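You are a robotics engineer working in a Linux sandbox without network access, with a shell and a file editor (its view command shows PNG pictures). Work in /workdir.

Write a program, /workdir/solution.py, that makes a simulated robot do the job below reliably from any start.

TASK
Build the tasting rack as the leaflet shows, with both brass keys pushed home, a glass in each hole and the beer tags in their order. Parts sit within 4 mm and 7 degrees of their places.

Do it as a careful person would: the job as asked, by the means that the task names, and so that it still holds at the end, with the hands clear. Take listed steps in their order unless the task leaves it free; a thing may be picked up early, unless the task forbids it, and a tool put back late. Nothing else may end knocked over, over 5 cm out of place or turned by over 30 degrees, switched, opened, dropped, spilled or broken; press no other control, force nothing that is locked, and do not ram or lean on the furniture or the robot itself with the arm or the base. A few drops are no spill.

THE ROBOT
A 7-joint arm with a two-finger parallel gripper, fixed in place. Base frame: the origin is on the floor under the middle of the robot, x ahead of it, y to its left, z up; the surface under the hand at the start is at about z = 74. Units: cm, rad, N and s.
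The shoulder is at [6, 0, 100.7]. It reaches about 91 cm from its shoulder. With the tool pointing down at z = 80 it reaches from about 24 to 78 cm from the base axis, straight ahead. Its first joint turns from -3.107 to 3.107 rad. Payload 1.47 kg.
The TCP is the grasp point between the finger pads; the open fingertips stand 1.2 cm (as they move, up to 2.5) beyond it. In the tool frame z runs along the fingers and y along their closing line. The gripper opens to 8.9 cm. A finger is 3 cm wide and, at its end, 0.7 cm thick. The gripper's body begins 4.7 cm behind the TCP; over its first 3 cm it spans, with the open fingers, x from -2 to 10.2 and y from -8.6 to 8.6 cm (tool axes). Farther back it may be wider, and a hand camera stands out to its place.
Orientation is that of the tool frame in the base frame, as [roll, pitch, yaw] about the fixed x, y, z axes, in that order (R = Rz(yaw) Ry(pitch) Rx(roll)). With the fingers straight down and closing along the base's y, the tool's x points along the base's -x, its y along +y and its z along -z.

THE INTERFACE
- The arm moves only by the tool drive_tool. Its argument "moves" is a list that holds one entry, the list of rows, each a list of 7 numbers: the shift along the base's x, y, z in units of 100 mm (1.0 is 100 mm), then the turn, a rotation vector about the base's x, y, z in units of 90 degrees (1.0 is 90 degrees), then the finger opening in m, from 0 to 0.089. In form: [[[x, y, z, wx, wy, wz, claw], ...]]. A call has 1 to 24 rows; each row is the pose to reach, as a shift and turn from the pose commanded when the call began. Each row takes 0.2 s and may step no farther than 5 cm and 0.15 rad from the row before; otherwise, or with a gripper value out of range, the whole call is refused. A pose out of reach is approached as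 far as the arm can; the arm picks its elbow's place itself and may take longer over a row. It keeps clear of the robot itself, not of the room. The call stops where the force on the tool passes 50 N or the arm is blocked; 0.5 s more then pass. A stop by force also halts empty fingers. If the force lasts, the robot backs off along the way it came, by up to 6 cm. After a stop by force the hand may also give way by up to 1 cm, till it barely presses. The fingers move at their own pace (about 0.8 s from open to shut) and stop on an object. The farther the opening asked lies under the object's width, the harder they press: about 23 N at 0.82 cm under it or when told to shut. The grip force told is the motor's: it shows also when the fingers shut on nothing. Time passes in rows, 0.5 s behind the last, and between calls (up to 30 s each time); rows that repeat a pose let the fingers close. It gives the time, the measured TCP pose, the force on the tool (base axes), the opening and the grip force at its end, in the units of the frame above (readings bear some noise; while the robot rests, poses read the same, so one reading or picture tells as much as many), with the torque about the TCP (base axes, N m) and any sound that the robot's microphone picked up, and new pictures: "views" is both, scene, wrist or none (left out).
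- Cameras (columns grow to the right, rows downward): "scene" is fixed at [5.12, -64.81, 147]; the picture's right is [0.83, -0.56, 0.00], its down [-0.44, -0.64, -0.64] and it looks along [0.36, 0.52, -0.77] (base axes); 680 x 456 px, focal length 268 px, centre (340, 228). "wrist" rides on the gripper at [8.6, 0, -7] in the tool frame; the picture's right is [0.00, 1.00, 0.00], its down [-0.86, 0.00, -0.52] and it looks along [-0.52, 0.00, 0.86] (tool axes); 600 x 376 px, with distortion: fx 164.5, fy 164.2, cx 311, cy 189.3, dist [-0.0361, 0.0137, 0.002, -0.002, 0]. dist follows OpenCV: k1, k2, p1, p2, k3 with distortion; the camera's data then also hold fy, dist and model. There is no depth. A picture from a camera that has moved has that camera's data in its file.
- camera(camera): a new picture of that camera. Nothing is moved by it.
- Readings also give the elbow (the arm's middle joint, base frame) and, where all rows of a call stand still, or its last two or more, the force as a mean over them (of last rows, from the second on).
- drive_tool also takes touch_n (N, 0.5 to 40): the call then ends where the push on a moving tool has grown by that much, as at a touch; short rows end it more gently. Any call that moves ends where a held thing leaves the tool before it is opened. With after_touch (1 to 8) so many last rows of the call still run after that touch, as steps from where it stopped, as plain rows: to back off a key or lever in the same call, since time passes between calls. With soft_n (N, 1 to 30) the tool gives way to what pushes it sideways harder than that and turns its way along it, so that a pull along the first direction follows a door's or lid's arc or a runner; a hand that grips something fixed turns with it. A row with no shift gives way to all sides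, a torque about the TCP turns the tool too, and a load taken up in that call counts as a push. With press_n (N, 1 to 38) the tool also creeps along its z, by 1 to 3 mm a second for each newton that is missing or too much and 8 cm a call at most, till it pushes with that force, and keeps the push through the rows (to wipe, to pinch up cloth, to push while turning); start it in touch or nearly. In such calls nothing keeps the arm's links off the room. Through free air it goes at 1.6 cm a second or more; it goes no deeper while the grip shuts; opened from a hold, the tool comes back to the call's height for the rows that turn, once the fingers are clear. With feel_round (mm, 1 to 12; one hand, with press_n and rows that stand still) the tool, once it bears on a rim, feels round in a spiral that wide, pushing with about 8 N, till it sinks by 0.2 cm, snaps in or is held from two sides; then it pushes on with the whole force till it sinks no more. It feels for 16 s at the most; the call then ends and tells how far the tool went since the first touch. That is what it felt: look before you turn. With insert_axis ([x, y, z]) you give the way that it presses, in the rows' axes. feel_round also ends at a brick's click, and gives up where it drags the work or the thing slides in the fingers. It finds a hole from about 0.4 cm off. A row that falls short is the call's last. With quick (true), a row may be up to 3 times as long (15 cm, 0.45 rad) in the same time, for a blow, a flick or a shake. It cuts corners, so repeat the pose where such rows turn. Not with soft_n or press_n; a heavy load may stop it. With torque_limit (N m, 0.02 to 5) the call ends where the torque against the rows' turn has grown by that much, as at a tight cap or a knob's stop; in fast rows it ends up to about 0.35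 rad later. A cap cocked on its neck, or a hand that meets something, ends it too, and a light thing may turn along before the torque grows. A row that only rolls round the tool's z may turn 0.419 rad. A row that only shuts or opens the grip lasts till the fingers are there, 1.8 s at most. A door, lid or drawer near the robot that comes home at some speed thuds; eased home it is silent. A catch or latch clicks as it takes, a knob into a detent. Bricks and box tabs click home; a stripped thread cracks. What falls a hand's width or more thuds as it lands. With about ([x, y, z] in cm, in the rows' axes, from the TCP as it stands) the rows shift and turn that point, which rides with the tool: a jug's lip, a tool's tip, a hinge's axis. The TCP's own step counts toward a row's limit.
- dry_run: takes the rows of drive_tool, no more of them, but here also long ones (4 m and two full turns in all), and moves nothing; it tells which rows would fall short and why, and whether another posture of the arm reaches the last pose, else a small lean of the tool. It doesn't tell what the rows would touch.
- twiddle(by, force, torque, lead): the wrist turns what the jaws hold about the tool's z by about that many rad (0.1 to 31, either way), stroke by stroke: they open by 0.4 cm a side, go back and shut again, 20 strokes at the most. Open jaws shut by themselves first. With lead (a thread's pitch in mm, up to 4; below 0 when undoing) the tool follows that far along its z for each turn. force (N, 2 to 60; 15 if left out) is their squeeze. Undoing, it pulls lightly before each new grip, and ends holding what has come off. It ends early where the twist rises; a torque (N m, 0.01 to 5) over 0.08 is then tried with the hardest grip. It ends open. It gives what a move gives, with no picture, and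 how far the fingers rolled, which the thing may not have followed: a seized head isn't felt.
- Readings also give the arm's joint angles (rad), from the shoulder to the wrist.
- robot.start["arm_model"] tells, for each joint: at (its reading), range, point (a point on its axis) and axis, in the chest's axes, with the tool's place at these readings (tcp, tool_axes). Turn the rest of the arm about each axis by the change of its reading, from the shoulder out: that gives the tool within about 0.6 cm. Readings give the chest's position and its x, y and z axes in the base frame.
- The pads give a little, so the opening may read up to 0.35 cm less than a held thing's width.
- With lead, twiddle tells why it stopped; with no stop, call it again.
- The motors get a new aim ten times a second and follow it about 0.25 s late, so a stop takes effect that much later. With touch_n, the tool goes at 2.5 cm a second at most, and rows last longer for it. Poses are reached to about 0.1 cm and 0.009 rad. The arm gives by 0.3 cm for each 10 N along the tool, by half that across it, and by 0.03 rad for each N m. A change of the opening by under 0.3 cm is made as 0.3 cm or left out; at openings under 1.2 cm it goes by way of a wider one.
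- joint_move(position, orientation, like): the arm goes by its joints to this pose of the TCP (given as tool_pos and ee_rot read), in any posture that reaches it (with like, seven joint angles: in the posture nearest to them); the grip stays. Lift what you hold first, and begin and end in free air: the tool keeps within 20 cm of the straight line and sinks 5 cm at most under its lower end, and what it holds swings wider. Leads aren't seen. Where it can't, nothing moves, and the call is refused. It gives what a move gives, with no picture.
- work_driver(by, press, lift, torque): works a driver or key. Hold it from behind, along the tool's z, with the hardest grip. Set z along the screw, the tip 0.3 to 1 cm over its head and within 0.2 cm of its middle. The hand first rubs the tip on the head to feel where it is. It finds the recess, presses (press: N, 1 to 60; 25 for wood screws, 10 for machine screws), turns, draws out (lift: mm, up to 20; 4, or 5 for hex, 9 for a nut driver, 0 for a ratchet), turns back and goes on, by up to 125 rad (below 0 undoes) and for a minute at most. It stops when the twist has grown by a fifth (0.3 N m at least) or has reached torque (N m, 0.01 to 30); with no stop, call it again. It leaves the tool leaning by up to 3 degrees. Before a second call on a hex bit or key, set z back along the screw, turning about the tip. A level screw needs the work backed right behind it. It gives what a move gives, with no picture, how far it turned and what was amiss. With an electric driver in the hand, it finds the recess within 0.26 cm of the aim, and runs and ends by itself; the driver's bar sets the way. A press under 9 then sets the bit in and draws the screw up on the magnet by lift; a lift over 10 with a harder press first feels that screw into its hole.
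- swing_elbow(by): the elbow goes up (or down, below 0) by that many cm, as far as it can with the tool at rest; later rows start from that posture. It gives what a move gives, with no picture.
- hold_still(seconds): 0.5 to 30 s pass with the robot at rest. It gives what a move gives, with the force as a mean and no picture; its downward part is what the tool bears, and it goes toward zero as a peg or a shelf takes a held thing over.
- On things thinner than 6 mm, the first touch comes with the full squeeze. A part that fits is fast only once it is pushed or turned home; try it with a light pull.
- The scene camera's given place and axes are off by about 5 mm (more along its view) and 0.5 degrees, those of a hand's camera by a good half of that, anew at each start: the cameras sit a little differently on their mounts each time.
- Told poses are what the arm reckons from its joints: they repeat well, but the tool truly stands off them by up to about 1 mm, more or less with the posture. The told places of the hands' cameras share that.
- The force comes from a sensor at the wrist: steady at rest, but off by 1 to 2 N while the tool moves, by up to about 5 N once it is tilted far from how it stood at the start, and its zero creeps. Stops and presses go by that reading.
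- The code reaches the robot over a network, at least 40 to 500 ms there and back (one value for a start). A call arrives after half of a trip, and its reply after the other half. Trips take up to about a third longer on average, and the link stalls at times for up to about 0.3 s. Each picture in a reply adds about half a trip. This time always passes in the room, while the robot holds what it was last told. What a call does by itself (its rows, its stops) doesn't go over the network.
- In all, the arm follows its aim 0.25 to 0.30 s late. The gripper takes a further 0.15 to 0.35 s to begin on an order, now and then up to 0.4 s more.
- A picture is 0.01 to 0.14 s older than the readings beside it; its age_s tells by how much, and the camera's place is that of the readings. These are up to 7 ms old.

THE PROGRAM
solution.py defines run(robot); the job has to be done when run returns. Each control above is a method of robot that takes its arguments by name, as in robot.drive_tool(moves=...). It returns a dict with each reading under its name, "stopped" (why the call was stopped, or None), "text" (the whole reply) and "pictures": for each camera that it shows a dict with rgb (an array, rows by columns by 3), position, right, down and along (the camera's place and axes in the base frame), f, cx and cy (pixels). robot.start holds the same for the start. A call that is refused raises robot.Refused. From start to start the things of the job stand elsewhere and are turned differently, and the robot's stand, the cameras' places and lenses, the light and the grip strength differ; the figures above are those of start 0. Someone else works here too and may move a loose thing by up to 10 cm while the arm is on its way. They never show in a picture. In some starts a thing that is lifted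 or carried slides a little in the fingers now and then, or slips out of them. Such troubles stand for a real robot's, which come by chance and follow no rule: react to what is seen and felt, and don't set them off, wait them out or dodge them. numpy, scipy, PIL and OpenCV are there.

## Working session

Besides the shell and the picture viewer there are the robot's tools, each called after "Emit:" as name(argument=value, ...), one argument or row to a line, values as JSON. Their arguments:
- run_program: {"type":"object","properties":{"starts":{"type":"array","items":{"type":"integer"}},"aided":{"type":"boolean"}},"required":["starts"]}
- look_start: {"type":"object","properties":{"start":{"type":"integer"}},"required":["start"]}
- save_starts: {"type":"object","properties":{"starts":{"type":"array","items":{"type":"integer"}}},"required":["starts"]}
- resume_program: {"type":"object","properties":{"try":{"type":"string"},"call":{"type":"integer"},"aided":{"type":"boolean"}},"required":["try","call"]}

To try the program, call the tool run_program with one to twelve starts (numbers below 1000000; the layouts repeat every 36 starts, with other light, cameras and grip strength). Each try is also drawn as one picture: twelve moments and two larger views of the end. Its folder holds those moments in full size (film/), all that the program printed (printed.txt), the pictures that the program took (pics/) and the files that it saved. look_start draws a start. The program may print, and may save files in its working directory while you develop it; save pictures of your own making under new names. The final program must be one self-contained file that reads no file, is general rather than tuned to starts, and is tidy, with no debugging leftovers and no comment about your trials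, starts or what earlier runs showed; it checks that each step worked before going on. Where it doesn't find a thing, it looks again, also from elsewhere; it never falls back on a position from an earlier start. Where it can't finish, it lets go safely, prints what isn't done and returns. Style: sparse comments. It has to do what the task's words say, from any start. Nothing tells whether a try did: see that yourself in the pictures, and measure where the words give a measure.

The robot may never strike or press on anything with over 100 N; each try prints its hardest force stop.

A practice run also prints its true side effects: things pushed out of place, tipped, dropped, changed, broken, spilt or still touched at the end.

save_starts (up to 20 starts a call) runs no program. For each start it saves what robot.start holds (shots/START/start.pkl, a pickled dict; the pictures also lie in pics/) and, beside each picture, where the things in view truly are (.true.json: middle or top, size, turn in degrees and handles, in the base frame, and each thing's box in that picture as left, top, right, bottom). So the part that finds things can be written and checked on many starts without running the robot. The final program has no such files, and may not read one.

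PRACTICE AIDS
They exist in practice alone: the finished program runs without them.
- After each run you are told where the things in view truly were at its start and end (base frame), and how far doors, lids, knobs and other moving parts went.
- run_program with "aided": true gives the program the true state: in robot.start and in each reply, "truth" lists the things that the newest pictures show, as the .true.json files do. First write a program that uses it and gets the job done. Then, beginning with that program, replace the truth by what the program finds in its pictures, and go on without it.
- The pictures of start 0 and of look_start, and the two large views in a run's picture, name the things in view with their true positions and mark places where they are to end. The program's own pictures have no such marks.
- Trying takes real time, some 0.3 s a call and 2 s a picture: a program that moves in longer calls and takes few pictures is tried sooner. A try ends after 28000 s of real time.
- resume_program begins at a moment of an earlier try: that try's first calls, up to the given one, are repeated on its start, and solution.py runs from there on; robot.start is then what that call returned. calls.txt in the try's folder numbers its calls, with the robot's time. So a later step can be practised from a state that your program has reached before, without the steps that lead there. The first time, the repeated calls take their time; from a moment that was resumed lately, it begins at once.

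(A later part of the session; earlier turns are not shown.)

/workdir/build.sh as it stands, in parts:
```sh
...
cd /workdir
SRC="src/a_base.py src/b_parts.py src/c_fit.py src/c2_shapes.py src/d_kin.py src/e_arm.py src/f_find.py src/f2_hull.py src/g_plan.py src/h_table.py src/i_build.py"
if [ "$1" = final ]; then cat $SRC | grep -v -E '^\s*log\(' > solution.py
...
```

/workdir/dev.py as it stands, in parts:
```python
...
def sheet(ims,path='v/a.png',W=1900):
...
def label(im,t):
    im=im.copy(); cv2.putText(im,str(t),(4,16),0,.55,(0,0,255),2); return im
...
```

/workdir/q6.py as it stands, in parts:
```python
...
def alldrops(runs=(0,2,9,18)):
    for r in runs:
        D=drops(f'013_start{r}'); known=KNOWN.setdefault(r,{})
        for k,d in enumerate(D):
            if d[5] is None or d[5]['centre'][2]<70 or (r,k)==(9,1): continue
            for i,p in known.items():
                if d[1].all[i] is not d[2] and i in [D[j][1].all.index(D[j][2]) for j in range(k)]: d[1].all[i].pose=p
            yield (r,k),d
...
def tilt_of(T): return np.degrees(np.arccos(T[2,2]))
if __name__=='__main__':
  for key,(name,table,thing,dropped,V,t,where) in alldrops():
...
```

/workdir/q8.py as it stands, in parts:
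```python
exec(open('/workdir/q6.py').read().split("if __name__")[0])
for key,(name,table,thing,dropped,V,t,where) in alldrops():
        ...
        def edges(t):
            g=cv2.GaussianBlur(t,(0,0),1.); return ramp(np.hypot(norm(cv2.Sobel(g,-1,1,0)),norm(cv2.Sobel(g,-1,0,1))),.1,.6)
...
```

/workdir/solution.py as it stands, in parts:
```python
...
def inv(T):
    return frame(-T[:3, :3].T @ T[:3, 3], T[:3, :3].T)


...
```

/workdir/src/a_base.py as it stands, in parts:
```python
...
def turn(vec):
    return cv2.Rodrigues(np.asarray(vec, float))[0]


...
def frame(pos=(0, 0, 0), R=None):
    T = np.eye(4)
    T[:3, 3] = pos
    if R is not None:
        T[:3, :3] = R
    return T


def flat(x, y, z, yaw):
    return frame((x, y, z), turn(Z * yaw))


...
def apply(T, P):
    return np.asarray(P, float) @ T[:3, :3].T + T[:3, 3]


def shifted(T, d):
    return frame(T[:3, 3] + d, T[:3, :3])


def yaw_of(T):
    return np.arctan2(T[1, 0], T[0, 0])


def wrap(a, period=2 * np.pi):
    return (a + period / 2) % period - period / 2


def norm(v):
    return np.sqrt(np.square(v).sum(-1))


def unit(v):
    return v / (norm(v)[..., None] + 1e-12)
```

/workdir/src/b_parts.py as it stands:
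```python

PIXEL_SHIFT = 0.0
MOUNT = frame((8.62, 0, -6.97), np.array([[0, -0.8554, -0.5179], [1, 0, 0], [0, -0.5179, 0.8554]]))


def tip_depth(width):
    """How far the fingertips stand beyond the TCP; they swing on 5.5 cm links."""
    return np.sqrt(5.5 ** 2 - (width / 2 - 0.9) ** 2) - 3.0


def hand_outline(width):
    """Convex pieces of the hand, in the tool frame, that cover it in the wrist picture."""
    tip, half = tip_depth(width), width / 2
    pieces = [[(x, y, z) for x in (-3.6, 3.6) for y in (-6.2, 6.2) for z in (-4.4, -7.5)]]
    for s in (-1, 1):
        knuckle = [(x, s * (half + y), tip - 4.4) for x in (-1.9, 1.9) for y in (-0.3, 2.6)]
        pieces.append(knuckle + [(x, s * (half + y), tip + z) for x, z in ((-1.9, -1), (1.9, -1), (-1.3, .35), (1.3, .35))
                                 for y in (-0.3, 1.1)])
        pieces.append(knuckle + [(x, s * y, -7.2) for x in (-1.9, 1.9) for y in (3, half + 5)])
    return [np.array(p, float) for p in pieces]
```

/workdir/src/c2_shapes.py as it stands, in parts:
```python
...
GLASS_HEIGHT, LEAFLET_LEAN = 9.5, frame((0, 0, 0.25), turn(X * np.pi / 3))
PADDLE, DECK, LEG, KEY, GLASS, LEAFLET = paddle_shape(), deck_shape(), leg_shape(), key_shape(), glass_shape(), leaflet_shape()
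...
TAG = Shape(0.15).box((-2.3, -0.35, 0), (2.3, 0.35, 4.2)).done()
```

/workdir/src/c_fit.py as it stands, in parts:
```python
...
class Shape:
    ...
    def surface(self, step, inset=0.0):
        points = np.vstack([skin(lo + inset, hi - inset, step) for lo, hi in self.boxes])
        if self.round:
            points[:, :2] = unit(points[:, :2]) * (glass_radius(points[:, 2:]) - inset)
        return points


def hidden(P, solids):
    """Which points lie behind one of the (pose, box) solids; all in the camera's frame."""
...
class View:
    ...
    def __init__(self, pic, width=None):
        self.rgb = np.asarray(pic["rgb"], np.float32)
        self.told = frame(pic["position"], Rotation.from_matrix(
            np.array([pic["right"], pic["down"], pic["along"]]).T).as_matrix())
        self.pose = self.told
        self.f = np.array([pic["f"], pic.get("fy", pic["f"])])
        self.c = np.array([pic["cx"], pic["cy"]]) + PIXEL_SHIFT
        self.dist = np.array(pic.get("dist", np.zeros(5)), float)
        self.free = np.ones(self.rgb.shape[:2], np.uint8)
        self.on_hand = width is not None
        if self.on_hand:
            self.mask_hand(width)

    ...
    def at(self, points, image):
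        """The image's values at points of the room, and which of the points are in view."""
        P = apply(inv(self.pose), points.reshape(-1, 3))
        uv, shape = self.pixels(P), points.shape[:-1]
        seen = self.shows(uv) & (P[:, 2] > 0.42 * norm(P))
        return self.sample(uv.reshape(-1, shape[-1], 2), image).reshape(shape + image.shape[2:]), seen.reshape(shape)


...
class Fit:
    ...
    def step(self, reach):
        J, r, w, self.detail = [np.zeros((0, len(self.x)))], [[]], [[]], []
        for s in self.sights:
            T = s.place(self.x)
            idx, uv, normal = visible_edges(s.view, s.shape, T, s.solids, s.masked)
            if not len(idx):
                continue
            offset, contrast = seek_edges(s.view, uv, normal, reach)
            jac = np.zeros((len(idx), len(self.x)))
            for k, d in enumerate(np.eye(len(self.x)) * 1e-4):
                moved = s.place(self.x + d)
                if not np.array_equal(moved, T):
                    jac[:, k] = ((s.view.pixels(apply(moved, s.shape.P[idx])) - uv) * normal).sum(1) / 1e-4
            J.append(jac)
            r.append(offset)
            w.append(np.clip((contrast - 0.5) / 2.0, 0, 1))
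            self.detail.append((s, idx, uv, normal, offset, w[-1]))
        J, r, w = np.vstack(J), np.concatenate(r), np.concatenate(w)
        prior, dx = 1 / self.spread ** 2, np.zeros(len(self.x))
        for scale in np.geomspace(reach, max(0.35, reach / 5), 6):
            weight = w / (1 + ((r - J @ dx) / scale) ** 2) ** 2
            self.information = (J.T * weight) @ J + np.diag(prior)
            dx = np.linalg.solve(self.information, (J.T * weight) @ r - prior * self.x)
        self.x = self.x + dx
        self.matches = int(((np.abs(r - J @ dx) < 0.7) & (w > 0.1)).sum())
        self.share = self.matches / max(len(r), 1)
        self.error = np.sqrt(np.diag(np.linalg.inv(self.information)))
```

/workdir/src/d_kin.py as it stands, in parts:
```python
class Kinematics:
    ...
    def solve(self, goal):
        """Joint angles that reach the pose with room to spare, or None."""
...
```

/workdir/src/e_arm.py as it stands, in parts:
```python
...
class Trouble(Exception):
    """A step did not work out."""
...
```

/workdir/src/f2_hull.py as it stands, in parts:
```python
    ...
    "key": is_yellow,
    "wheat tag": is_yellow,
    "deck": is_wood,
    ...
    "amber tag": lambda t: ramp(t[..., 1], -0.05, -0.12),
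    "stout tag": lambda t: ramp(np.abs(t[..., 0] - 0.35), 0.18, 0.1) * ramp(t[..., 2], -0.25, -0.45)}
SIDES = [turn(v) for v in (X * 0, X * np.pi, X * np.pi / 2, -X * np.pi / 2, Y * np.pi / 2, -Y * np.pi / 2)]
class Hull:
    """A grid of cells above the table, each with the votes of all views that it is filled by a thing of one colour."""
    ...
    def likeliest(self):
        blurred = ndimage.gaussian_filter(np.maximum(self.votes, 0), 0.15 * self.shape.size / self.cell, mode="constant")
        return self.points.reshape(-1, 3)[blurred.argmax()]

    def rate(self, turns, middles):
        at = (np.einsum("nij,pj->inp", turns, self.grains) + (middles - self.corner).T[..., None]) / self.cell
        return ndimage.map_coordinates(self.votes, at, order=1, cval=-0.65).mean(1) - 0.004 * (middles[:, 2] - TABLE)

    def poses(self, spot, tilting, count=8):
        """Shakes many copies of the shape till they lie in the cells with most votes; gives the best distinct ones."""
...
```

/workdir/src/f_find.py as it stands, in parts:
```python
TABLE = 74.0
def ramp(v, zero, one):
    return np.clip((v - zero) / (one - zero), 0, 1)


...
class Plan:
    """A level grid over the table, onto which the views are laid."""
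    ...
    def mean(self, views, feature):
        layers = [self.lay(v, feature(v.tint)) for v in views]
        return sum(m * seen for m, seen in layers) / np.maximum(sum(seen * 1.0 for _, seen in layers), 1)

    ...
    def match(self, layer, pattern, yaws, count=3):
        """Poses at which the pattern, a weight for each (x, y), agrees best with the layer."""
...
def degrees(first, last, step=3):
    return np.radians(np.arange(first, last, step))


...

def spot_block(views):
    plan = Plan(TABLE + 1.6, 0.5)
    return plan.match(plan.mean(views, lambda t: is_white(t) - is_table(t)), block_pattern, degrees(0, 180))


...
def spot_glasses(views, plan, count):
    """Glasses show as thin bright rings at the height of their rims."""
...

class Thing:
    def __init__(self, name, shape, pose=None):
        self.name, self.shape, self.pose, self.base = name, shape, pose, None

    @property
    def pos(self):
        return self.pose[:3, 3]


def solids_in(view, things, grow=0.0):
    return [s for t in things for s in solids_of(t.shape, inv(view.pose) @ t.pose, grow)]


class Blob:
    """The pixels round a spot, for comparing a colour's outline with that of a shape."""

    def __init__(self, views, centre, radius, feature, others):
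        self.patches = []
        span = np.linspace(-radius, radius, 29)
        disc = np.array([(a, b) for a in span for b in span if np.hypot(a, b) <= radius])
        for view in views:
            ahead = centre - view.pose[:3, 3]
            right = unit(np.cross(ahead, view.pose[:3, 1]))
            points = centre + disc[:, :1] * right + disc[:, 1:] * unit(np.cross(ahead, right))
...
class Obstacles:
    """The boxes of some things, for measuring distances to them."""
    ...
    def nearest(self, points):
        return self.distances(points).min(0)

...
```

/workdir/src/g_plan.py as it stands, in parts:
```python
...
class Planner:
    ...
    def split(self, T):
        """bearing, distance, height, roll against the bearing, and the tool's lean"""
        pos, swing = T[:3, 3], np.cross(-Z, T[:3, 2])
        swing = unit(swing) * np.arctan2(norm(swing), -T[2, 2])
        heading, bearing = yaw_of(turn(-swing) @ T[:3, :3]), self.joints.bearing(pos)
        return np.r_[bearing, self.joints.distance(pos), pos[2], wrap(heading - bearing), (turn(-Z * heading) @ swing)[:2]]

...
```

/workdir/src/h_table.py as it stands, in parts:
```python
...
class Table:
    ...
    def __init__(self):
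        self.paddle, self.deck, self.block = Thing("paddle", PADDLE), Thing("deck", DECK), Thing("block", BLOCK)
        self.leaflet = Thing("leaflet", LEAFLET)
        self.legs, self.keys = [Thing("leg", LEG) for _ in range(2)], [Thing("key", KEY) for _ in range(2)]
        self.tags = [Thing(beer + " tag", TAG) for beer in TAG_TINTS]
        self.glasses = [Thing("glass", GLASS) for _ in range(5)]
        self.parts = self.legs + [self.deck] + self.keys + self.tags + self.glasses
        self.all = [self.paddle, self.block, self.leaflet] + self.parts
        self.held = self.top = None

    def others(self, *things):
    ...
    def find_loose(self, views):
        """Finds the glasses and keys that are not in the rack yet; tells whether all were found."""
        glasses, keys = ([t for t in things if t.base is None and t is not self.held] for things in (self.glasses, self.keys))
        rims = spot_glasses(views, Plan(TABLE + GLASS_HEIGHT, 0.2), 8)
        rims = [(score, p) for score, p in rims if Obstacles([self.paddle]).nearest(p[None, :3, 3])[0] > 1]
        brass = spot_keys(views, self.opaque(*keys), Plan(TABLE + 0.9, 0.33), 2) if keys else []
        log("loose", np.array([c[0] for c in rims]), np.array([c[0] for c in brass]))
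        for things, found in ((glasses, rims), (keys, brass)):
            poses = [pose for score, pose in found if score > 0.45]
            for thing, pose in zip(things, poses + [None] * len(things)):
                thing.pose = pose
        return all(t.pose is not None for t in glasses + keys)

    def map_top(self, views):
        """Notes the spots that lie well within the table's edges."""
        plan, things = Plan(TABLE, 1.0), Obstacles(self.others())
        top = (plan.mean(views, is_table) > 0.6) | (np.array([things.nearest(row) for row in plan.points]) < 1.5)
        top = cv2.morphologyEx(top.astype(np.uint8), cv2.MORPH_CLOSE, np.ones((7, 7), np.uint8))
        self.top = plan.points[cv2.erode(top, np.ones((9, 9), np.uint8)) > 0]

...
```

```bash
cd /workdir && cp -r src src_v1 && python3 - <<'EOF'
import re
def sub(path, old, new, count=1):
    s=open(path).read(); assert old in s, (path, old); open(path,'w').write(s.replace(old,new,count))
sub('src/b_parts.py','PIXEL_SHIFT = 0.0\n','')
sub('src/c_fit.py',' + PIXEL_SHIFT','')
sub('src/c_fit.py','''        self.share = self.matches / max(len(r), 1)
        self.error = np.sqrt(np.diag(np.linalg.inv(self.information)))
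''','''        self.samples, self.share = len(r), self.matches / max(len(r), 1)
''')
sub('src/c_fit.py','''            self.information = (J.T * weight) @ J + np.diag(prior)
            dx = np.linalg.solve(self.information, (J.T * weight) @ r - prior * self.x)
''','''            dx = np.linalg.solve((J.T * weight) @ J + np.diag(prior), (J.T * weight) @ r - prior * self.x)
''')
sub('src/f_find.py','''class Thing:
    def __init__(self, name, shape, pose=None):
        self.name, self.shape, self.pose, self.base = name, shape, pose, None

    @property
    def pos(self):
        return self.pose[:3, 3]
''','''class Thing:
    """base is what it stands in; last is where it was when it got lost; sure, that a search has borne its pose out."""

    def __init__(self, name, shape, pose=None):
        self.name, self.shape, self.pose, self.base = name, shape, pose, None
        self.last, self.sure = None, False

    @property
    def pos(self):
        return self.pose[:3, 3]

    @property
    def middle(self):
        return apply(self.pose, self.shape.middle)

    @property
    def upright(self):
        return self.pose[2, 2] > 0.995

    def lose(self, why):
        self.last, self.pose, self.base = self.pose, None, None
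        return Trouble(f"the {self.name} {why}")
''')
sub('src/f_find.py','''def spot_block(views):''','''def deck_outline(x, y):
    rings = np.where(np.abs(x) < 15.5, np.abs(np.hypot(wrap(x, 6.2), y) - 2.44), 9)
    return (np.minimum(np.abs(np.maximum(np.abs(x) - 19.8, np.abs(y) - 3)), rings) < 0.2) * 1.0


def is_edge(t):
    t = cv2.GaussianBlur(t, (0, 0), 1.0)
    return ramp(np.hypot(norm(cv2.Sobel(t, -1, 1, 0)), norm(cv2.Sobel(t, -1, 0, 1))), 0.1, 0.6)


def spot_fallen_deck(views, spot, yaw):
    """On the paddle the deck shows only by its edges."""
    plans = [Plan(TABLE + height, 0.25, spot - 31, spot + 31) for height in (1.2, 3.3, 5.5, 7.1, 10.8)]
    return [pose for plan in plans for _, pose in plan.match(plan.mean(views, is_edge), deck_outline, yaw + degrees(-30, 31, 2), 2)]


def spot_block(views):''')
open('src/f2_hull.py','a').write('''

def levelled(shape, pose):
    """The pose, laid exactly flat on what bears it if it nearly is so."""
    middle = apply(pose, shape.middle)
    up = pose[:3, :3] @ max((side[2] for side in SIDES), key=lambda up: up @ pose[2, :3])
    if up[2] < 0.997 or (shape is GLASS and pose[2, 2] < 0.9):
        return pose
    pose = frame(middle, turn(np.cross(up, Z)) @ pose[:3, :3]) @ frame(-shape.middle)
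    drop = min(apply(pose, shape.skin)[:, 2].min() - TABLE - np.array([0, 1.2, 1.6, 2.1, 7.1]), key=abs)
    return shifted(pose, -Z * drop * (abs(drop) < 0.35))


def lettering(views, pose):
    """How much the brightness varies where a tag bears its name."""
    total = 0
    for view in views:
        eye = apply(inv(pose), view.pose[:3, 3])
        band = np.array([[(x, 0.35 * np.sign(eye[1]), z) for x in np.linspace(-1.7, 1.7, 24)] for z in np.linspace(2.3, 3.4, 8)])
        value, seen = view.at(apply(pose, band), view.rgb.mean(2))
        total += value.std() * abs(unit(eye)[1]) * seen.all()
    return total


def oriented(shape, pose, views):
    """Of the poses with the same outline, the one that the grips are made for."""
    if shape is GLASS:
        return pose @ flat(0, 0, 0, np.arctan2(-pose[2, 0], pose[2, 1]))
    if shape is TAG:
        return max(pose, pose @ frame(2 * TAG.middle, SIDES[1]), key=lambda p: lettering(views, p))
    return pose
''')
sub('src/h_table.py','''        self.held = self.top = None
''','''        self.held, self.top, self.known = None, None, False
''')
sub('src/h_table.py','''        """Finds the glasses and keys that are not in the rack yet; tells whether all were found."""
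        glasses, keys = ([t for t in things if t.base is None and t is not self.held] for things in (self.glasses, self.keys))
''','''        """Finds the glasses and the keys; tells whether all were found."""
        glasses, keys = self.glasses, self.keys
''')
sub('src/h_table.py',', 0.33), 2) if keys else []',', 0.33), 2)')
sub('src/h_table.py','''    def map_top(self, views):''','''    def locate(self, thing, views, spot):
        """Finds a lost part near a spot, however it lies; tells whether it did."""
        shape, others, hull = thing.shape, self.others(thing), None
        if shape is GLASS:
            for score, pose in spot_glasses(views, Plan(TABLE + GLASS_HEIGHT, 0.12, spot - 17, spot + 17), 6):
                if score > 0.45 and Obstacles(others).nearest(apply(pose, [Z * 3])) > 1.8:
                    thing.pose = pose
                    return True
        if shape is DECK:
            guesses = [(0.05, pose) for pose in spot_fallen_deck(views, spot, yaw_of(thing.last))]
        else:
            spot = Hull(views, thing, others, spot, 15, 0.5).likeliest()
            hull = Hull(views, thing, others, spot, shape.size / 2 + 1.5, shape.size / 40)
            guesses = [(0.1 * tilting + 1e-4, pose) for tilting in (0, 1) for pose in hull.poses(spot, tilting)]
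        found = []
        for tilt, thing.pose in [(0.03, thing.last)] + guesses:
            fit, move = self.fit([thing], views, (0.3, 0.3, 0.3, tilt, tilt, 0.1), (7, 5, 4, 3, 2, 1.5) if shape is DECK else (4, 3, 2, 1.5, 1.5))
            pose = move @ thing.pose
            votes = hull.rate(pose[None, :3, :3], apply(pose, [shape.middle]))[0] if hull else 0
            found.append((fit.share * min(1, fit.matches / 40) + votes - 0.3 * tilt, pose))
        score, pose = max(found, key=lambda c: c[0])
        log("locate", thing.name, score, apply(pose, shape.middle), pose[2, :3])
        thing.pose = oriented(shape, levelled(shape, pose), views) if score > {GLASS: 0.5, DECK: 0.8}.get(shape, 0.7) else None
        return thing.pose is not None

    def map_top(self, views):''')
EOF
cat > q11.py <<'EOF'
exec(open('/workdir/q6.py').read().split("if __name__")[0])
last=[None]
def log(*a):
    if a[0]=='locate': last[0]=a
ims=[]
for key,(name,table,thing,dropped,V,t,where) in alldrops():
    if len(sys.argv)>1 and not any(a in name for a in sys.argv[1:]): continue
    thing.last=dropped; t0=time.time(); last[0]=(0,0,-1)
    ok=table.locate(thing,V,apply(dropped,thing.shape.middle))
    if not ok: print(key,name,'NOT FOUND',last[0][2]); continue
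    KNOWN[key[0]][table.all.index(thing)]=thing.pose
    print(key,name[:6],'sc %.2f err %.2f tilt %.0f/%.0f low %.2f %.0fs'%(last[0][2],norm(thing.middle-t['centre']),tilt_of(thing.pose),t['tilt'],apply(thing.pose,thing.shape.surface(1.))[:,2].min(),time.time()-t0),
      '%.0f %.0f'%(lettering(V,thing.pose),lettering(V,thing.pose@frame(2*TAG.middle,SIDES[1]))) if thing.shape is TAG else '',flush=True)
    if thing.shape is TAG:
        v=max(V,key=lambda v:lettering([v],thing.pose)); eye=apply(inv(thing.pose),v.pose[:3,3]); s=np.sign(eye[1])
        g=np.array([[(-s*x,.35*s,z) for x in np.linspace(-2.8,2.8,140)] for z in np.linspace(4.7,-.5,130)])
        ims.append(label(v.at(apply(thing.pose,g),v.rgb)[0][:,:,::-1].astype(np.uint8),key))
pickle.dump(KNOWN,open('known2.pkl','wb'))
if ims: sheet(ims,W=1200)
EOF
export OMP_NUM_THREADS=1; timeout 570 python3 q11.py
```

```text
(0, 0) key sc 1.15 err 0.08 tilt 0/0 low 74.00 7s 
(0, 1) leg sc 0.93 err 0.14 tilt 65/66 low 75.50 11s 
(0, 2) pilsne sc 1.22 err 0.14 tilt 90/90 low 74.00 10s 25 15
(0, 3) wheat  sc 1.21 err 0.09 tilt 90/90 low 75.60 15s 25 23
(0, 4) pale a sc 1.21 err 0.13 tilt 90/90 low 75.60 13s 54 10
(0, 5) key sc 1.15 err 0.07 tilt 90/90 low 74.00 8s 
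(0, 6) amber  sc 1.25 err 0.11 tilt 90/90 low 74.00 9s 92 17
(0, 7) leg sc 1.09 err 0.06 tilt 90/90 low 74.00 9s 
(0, 8) stout  sc 0.76 err 0.58 tilt 90/90 low 76.10 10s 201 175
(0, 9) deck sc 0.96 err 0.02 tilt 0/0 low 76.10 8s 
(0, 10) glass sc 0.68 err 0.17 tilt 90/86 low 73.69 6s 
(2, 0) key sc 1.06 err 0.11 tilt 90/90 low 74.00 6s 
(2, 1) leg sc 0.91 err 0.17 tilt 90/90 low 74.00 7s 
(2, 2) pilsne sc 1.16 err 0.06 tilt 90/90 low 74.00 7s 74 11
(2, 3) wheat  sc 1.16 err 0.03 tilt 180/0 low 76.10 8s 10 10
(2, 4) pale a sc 1.20 err 0.12 tilt 90/90 low 76.10 11s 35 9
(2, 5) key sc 1.05 err 0.09 tilt 0/0 low 74.00 9s 
(2, 6) amber  sc 1.31 err 0.14 tilt 90/90 low 74.00 9s 60 10
(2, 7) leg sc 0.82 err 0.04 tilt 90/90 low 74.00 8s 
(2, 8) stout  sc 0.83 err 0.10 tilt 0/0 low 76.10 11s 18 10
(2, 9) deck sc 0.93 err 0.15 tilt 10/10 low 74.08 9s 
(9, 0) key sc 1.05 err 0.14 tilt 90/90 low 75.60 14s 
(9, 2) wheat  sc 1.24 err 0.12 tilt 90/90 low 76.10 9s 70 8
(9, 3) pale a sc 1.13 err 0.08 tilt 90/90 low 76.10 8s 49 8
(9, 4) key sc 1.19 err 0.11 tilt 90/90 low 76.10 8s 
(9, 5) amber  sc 1.21 err 0.17 tilt 79/80 low 75.98 7s 85 6
(9, 6) leg sc 1.02 err 0.15 tilt 90/90 low 75.60 8s 
(9, 7) deck sc 0.95 err 0.13 tilt 0/4 low 76.86 8s 
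(9, 8) glass sc 0.52 err 0.22 tilt 90/86 low 73.64 6s 
(18, 0) leg sc 1.00 err 0.09 tilt 62/62 low 75.57 12s 
(18, 2) wheat  sc 1.24 err 0.07 tilt 0/0 low 75.60 13s 14 8
(18, 3) pale a sc 1.22 err 0.03 tilt 0/0 low 76.10 11s 13 6
(18, 4) amber  sc 1.22 err 0.11 tilt 90/90 low 75.60 13s 37 36
(18, 5) leg sc 1.10 err 14.53 tilt 94/0 low 73.92 9s 
(18, 6) stout  sc 1.13 err 0.15 tilt 90/90 low 76.10 9s 138 9
(18, 7) deck sc 0.97 err 0.11 tilt 0/0 low 76.10 9s 
(18, 8) glass NOT FOUND 0.46167399116854657
```

View /workdir/v/a.png

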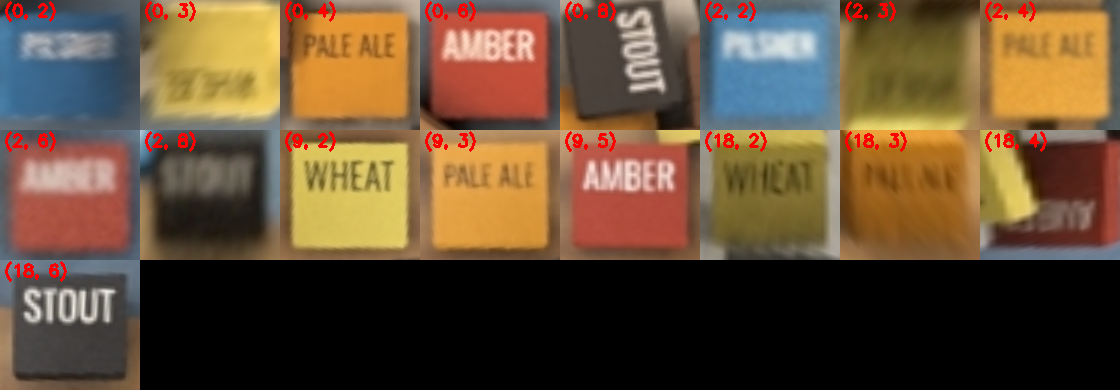

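```bash
cd /workdir && python3 - <<'EOF'
s=open('src/f2_hull.py').read()
s=s[:s.index('def levelled')]+'''def levelled(shape, pose):
    """The pose, laid exactly flat on what bears it if it nearly is so."""
    ups, near = ([Z, unit(np.array([0, GLASS_HEIGHT, 0.65]))], 0.99) if shape is GLASS else ([side[2] for side in SIDES], 0.998)
    up = pose[:3, :3] @ max(ups, key=lambda up: up @ pose[2, :3])
    if up[2] < near:
        return pose
    pose = frame(apply(pose, shape.middle), turn(np.cross(up, Z)) @ pose[:3, :3]) @ frame(-shape.middle)
    drop = min(apply(pose, shape.skin)[:, 2].min() - TABLE - np.array([0, 1.2, 1.6, 2.1, 7.1]), key=abs)
    return shifted(pose, -Z * drop * (abs(drop) < 0.35))


def lettering(views, pose, others):
    """How streaky a tag is in its upper half, against the lower."""
    total = 0
    for view in views:
        eye = apply(inv(pose), view.pose[:3, 3]) - TAG.middle
        face = apply(pose, [[(x, 0.35 * np.sign(eye[1]), z) for x in np.linspace(-1.7, 1.7, 24)] for z in np.linspace(0.8, 3.4, 14)])
        value, seen = view.at(face, view.rgb.mean(2))
        seen &= ~hidden(apply(inv(view.pose), face.reshape(-1, 3)), solids_in(view, others, -0.03)).reshape(seen.shape)
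        seen &= seen[::-1]
        streaks = np.minimum(np.abs(value[:, 2:] - 2 * value[:, 1:-1] + value[:, :-2]), 25) * (seen[:, 2:] & seen[:, :-2])
        total += (streaks[8:].mean() - streaks[:6].mean()) * eye[1] ** 2 / norm(eye) ** 3
    return total


def oriented(shape, pose, views, others):
    """Of the poses with the same outline, the one that the grips are made for."""
    if shape is GLASS:
        return pose @ flat(0, 0, 0, np.arctan2(-pose[2, 0], pose[2, 1]))
    if shape is TAG and lettering(views, pose, others) + 0.02 * pose[2, 2] < 0:
        return pose @ frame(2 * TAG.middle, SIDES[1])
    return pose
'''
open('src/f2_hull.py','w').write(s)
s=open('src/h_table.py').read()
s=s.replace('''        thing.pose = oriented(shape, levelled(shape, pose), views) if score > {GLASS: 0.5, DECK: 0.8}.get(shape, 0.7) else None
        return thing.pose is not None
''','''        seen = score > {GLASS: 0.42, DECK: 0.8}.get(shape, 0.7)
        thing.pose = levelled(shape, oriented(shape, pose, views, others)) if seen else None
        return seen
''')
open('src/h_table.py','w').write(s)
s=open('q11.py').read()
s=s.replace("'%.0f %.0f'%(lettering(V,thing.pose),lettering(V,thing.pose@frame(2*TAG.middle,SIDES[1])))","'%.3f'%lettering(V,thing.pose,table.others(thing))").replace("lettering([v],thing.pose)","abs(lettering([v],thing.pose,table.others(thing)))")
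open('q11.py','w').write(s)
EOF
cat > q12.py <<'EOF'
exec(open('/workdir/q6.py').read().split("if __name__")[0])
last=[None]
def log(*a):
    if a[0]=='locate': last[0]=a
for n,(key,(name,table,thing,dropped,V,t,where)) in enumerate(alldrops()):
    if n%3 or name=='deck': continue
    thing.pose=KNOWN[key[0]].get(table.all.index(thing)); out=[]
    for nm,sh in (('glass',GLASS),('key',KEY),('leg',LEG),('stout tag',TAG),('wheat tag',TAG)):
        g=Thing(nm,sh); g.last=dropped; last[0]=(0,0,9)
        table.locate(g,V,dropped[:3,3]); out.append('%s %.2f'%(nm[:5],last[0][2]))
    print(key,out,flush=True)
EOF
export OMP_NUM_THREADS=1; (timeout 570 python3 q12.py > v/q12.txt 2>&1 &) ; timeout 570 python3 q11.py tag glass; sleep 200; cat v/q12.txt
```

```text
(0, 2) pilsne sc 1.22 err 0.14 tilt 90/90 low 74.00 13s 0.138
(0, 3) wheat  sc 1.21 err 0.09 tilt 90/90 low 75.60 16s 0.223
(0, 4) pale a sc 1.21 err 0.13 tilt 90/90 low 75.60 15s 1.202
(0, 6) amber  sc 1.25 err 0.11 tilt 90/90 low 74.00 10s 1.797
(0, 8) stout  sc 0.76 err 0.58 tilt 90/90 low 76.10 13s 0.190
(0, 10) glass sc 0.68 err 0.17 tilt 86/86 low 74.00 8s 
(2, 2) pilsne sc 1.16 err 0.06 tilt 90/90 low 74.00 9s 0.449
(2, 3) wheat  sc 1.16 err 0.03 tilt 0/0 low 76.10 10s 0.041
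(2, 4) pale a sc 1.20 err 0.12 tilt 90/90 low 76.10 10s 0.458
(2, 6) amber  sc 1.31 err 0.14 tilt 90/90 low 74.00 10s 0.481
(2, 8) stout  sc 0.83 err 0.10 tilt 0/0 low 76.10 11s 0.220
(9, 2) wheat  sc 1.24 err 0.12 tilt 90/90 low 76.10 9s 2.013
(9, 3) pale a sc 1.13 err 0.08 tilt 90/90 low 76.10 9s 1.323
(9, 5) amber  sc 1.21 err 0.17 tilt 79/80 low 75.98 9s 1.936
(9, 8) glass sc 0.52 err 0.22 tilt 86/86 low 74.00 6s 
(18, 2) wheat  sc 1.24 err 0.07 tilt 0/0 low 75.60 12s 0.331
(18, 3) pale a sc 1.22 err 0.03 tilt 0/0 low 76.10 9s 0.137
(18, 4) amber  sc 1.22 err 0.11 tilt 90/90 low 75.60 13s 0.261
(18, 6) stout  sc 1.13 err 0.15 tilt 90/90 low 76.10 9s 2.707
(18, 8) glass sc 0.46 err 0.39 tilt 86/86 low 74.00 7s 
(0, 0) ['glass 0.14', 'key -0.40', 'leg 0.07', 'stout 0.35', 'wheat -0.20']
(0, 3) ['glass -0.26', 'key 0.41', 'leg 0.80', 'stout 0.34', 'wheat 0.67']
(0, 6) ['glass -0.01', 'key 0.32', 'leg 0.22', 'stout 0.14', 'wheat 0.26']
(2, 1) ['glass -0.14', 'key 0.40', 'leg 0.20', 'stout 0.04', 'wheat 0.44']
(2, 4) ['glass 0.31', 'key 0.51', 'leg 0.04', 'stout 0.58', 'wheat 0.08']
(2, 7) ['glass -0.25', 'key -0.30', 'leg -0.07', 'stout -0.22', 'wheat -0.35']
(9, 0) ['glass -0.16', 'key -0.16', 'leg 0.11', 'stout 0.53', 'wheat 0.07']
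(9, 4) ['glass 0.10', 'key 0.24', 'leg 0.83', 'stout 0.11', 'wheat 0.46']
```

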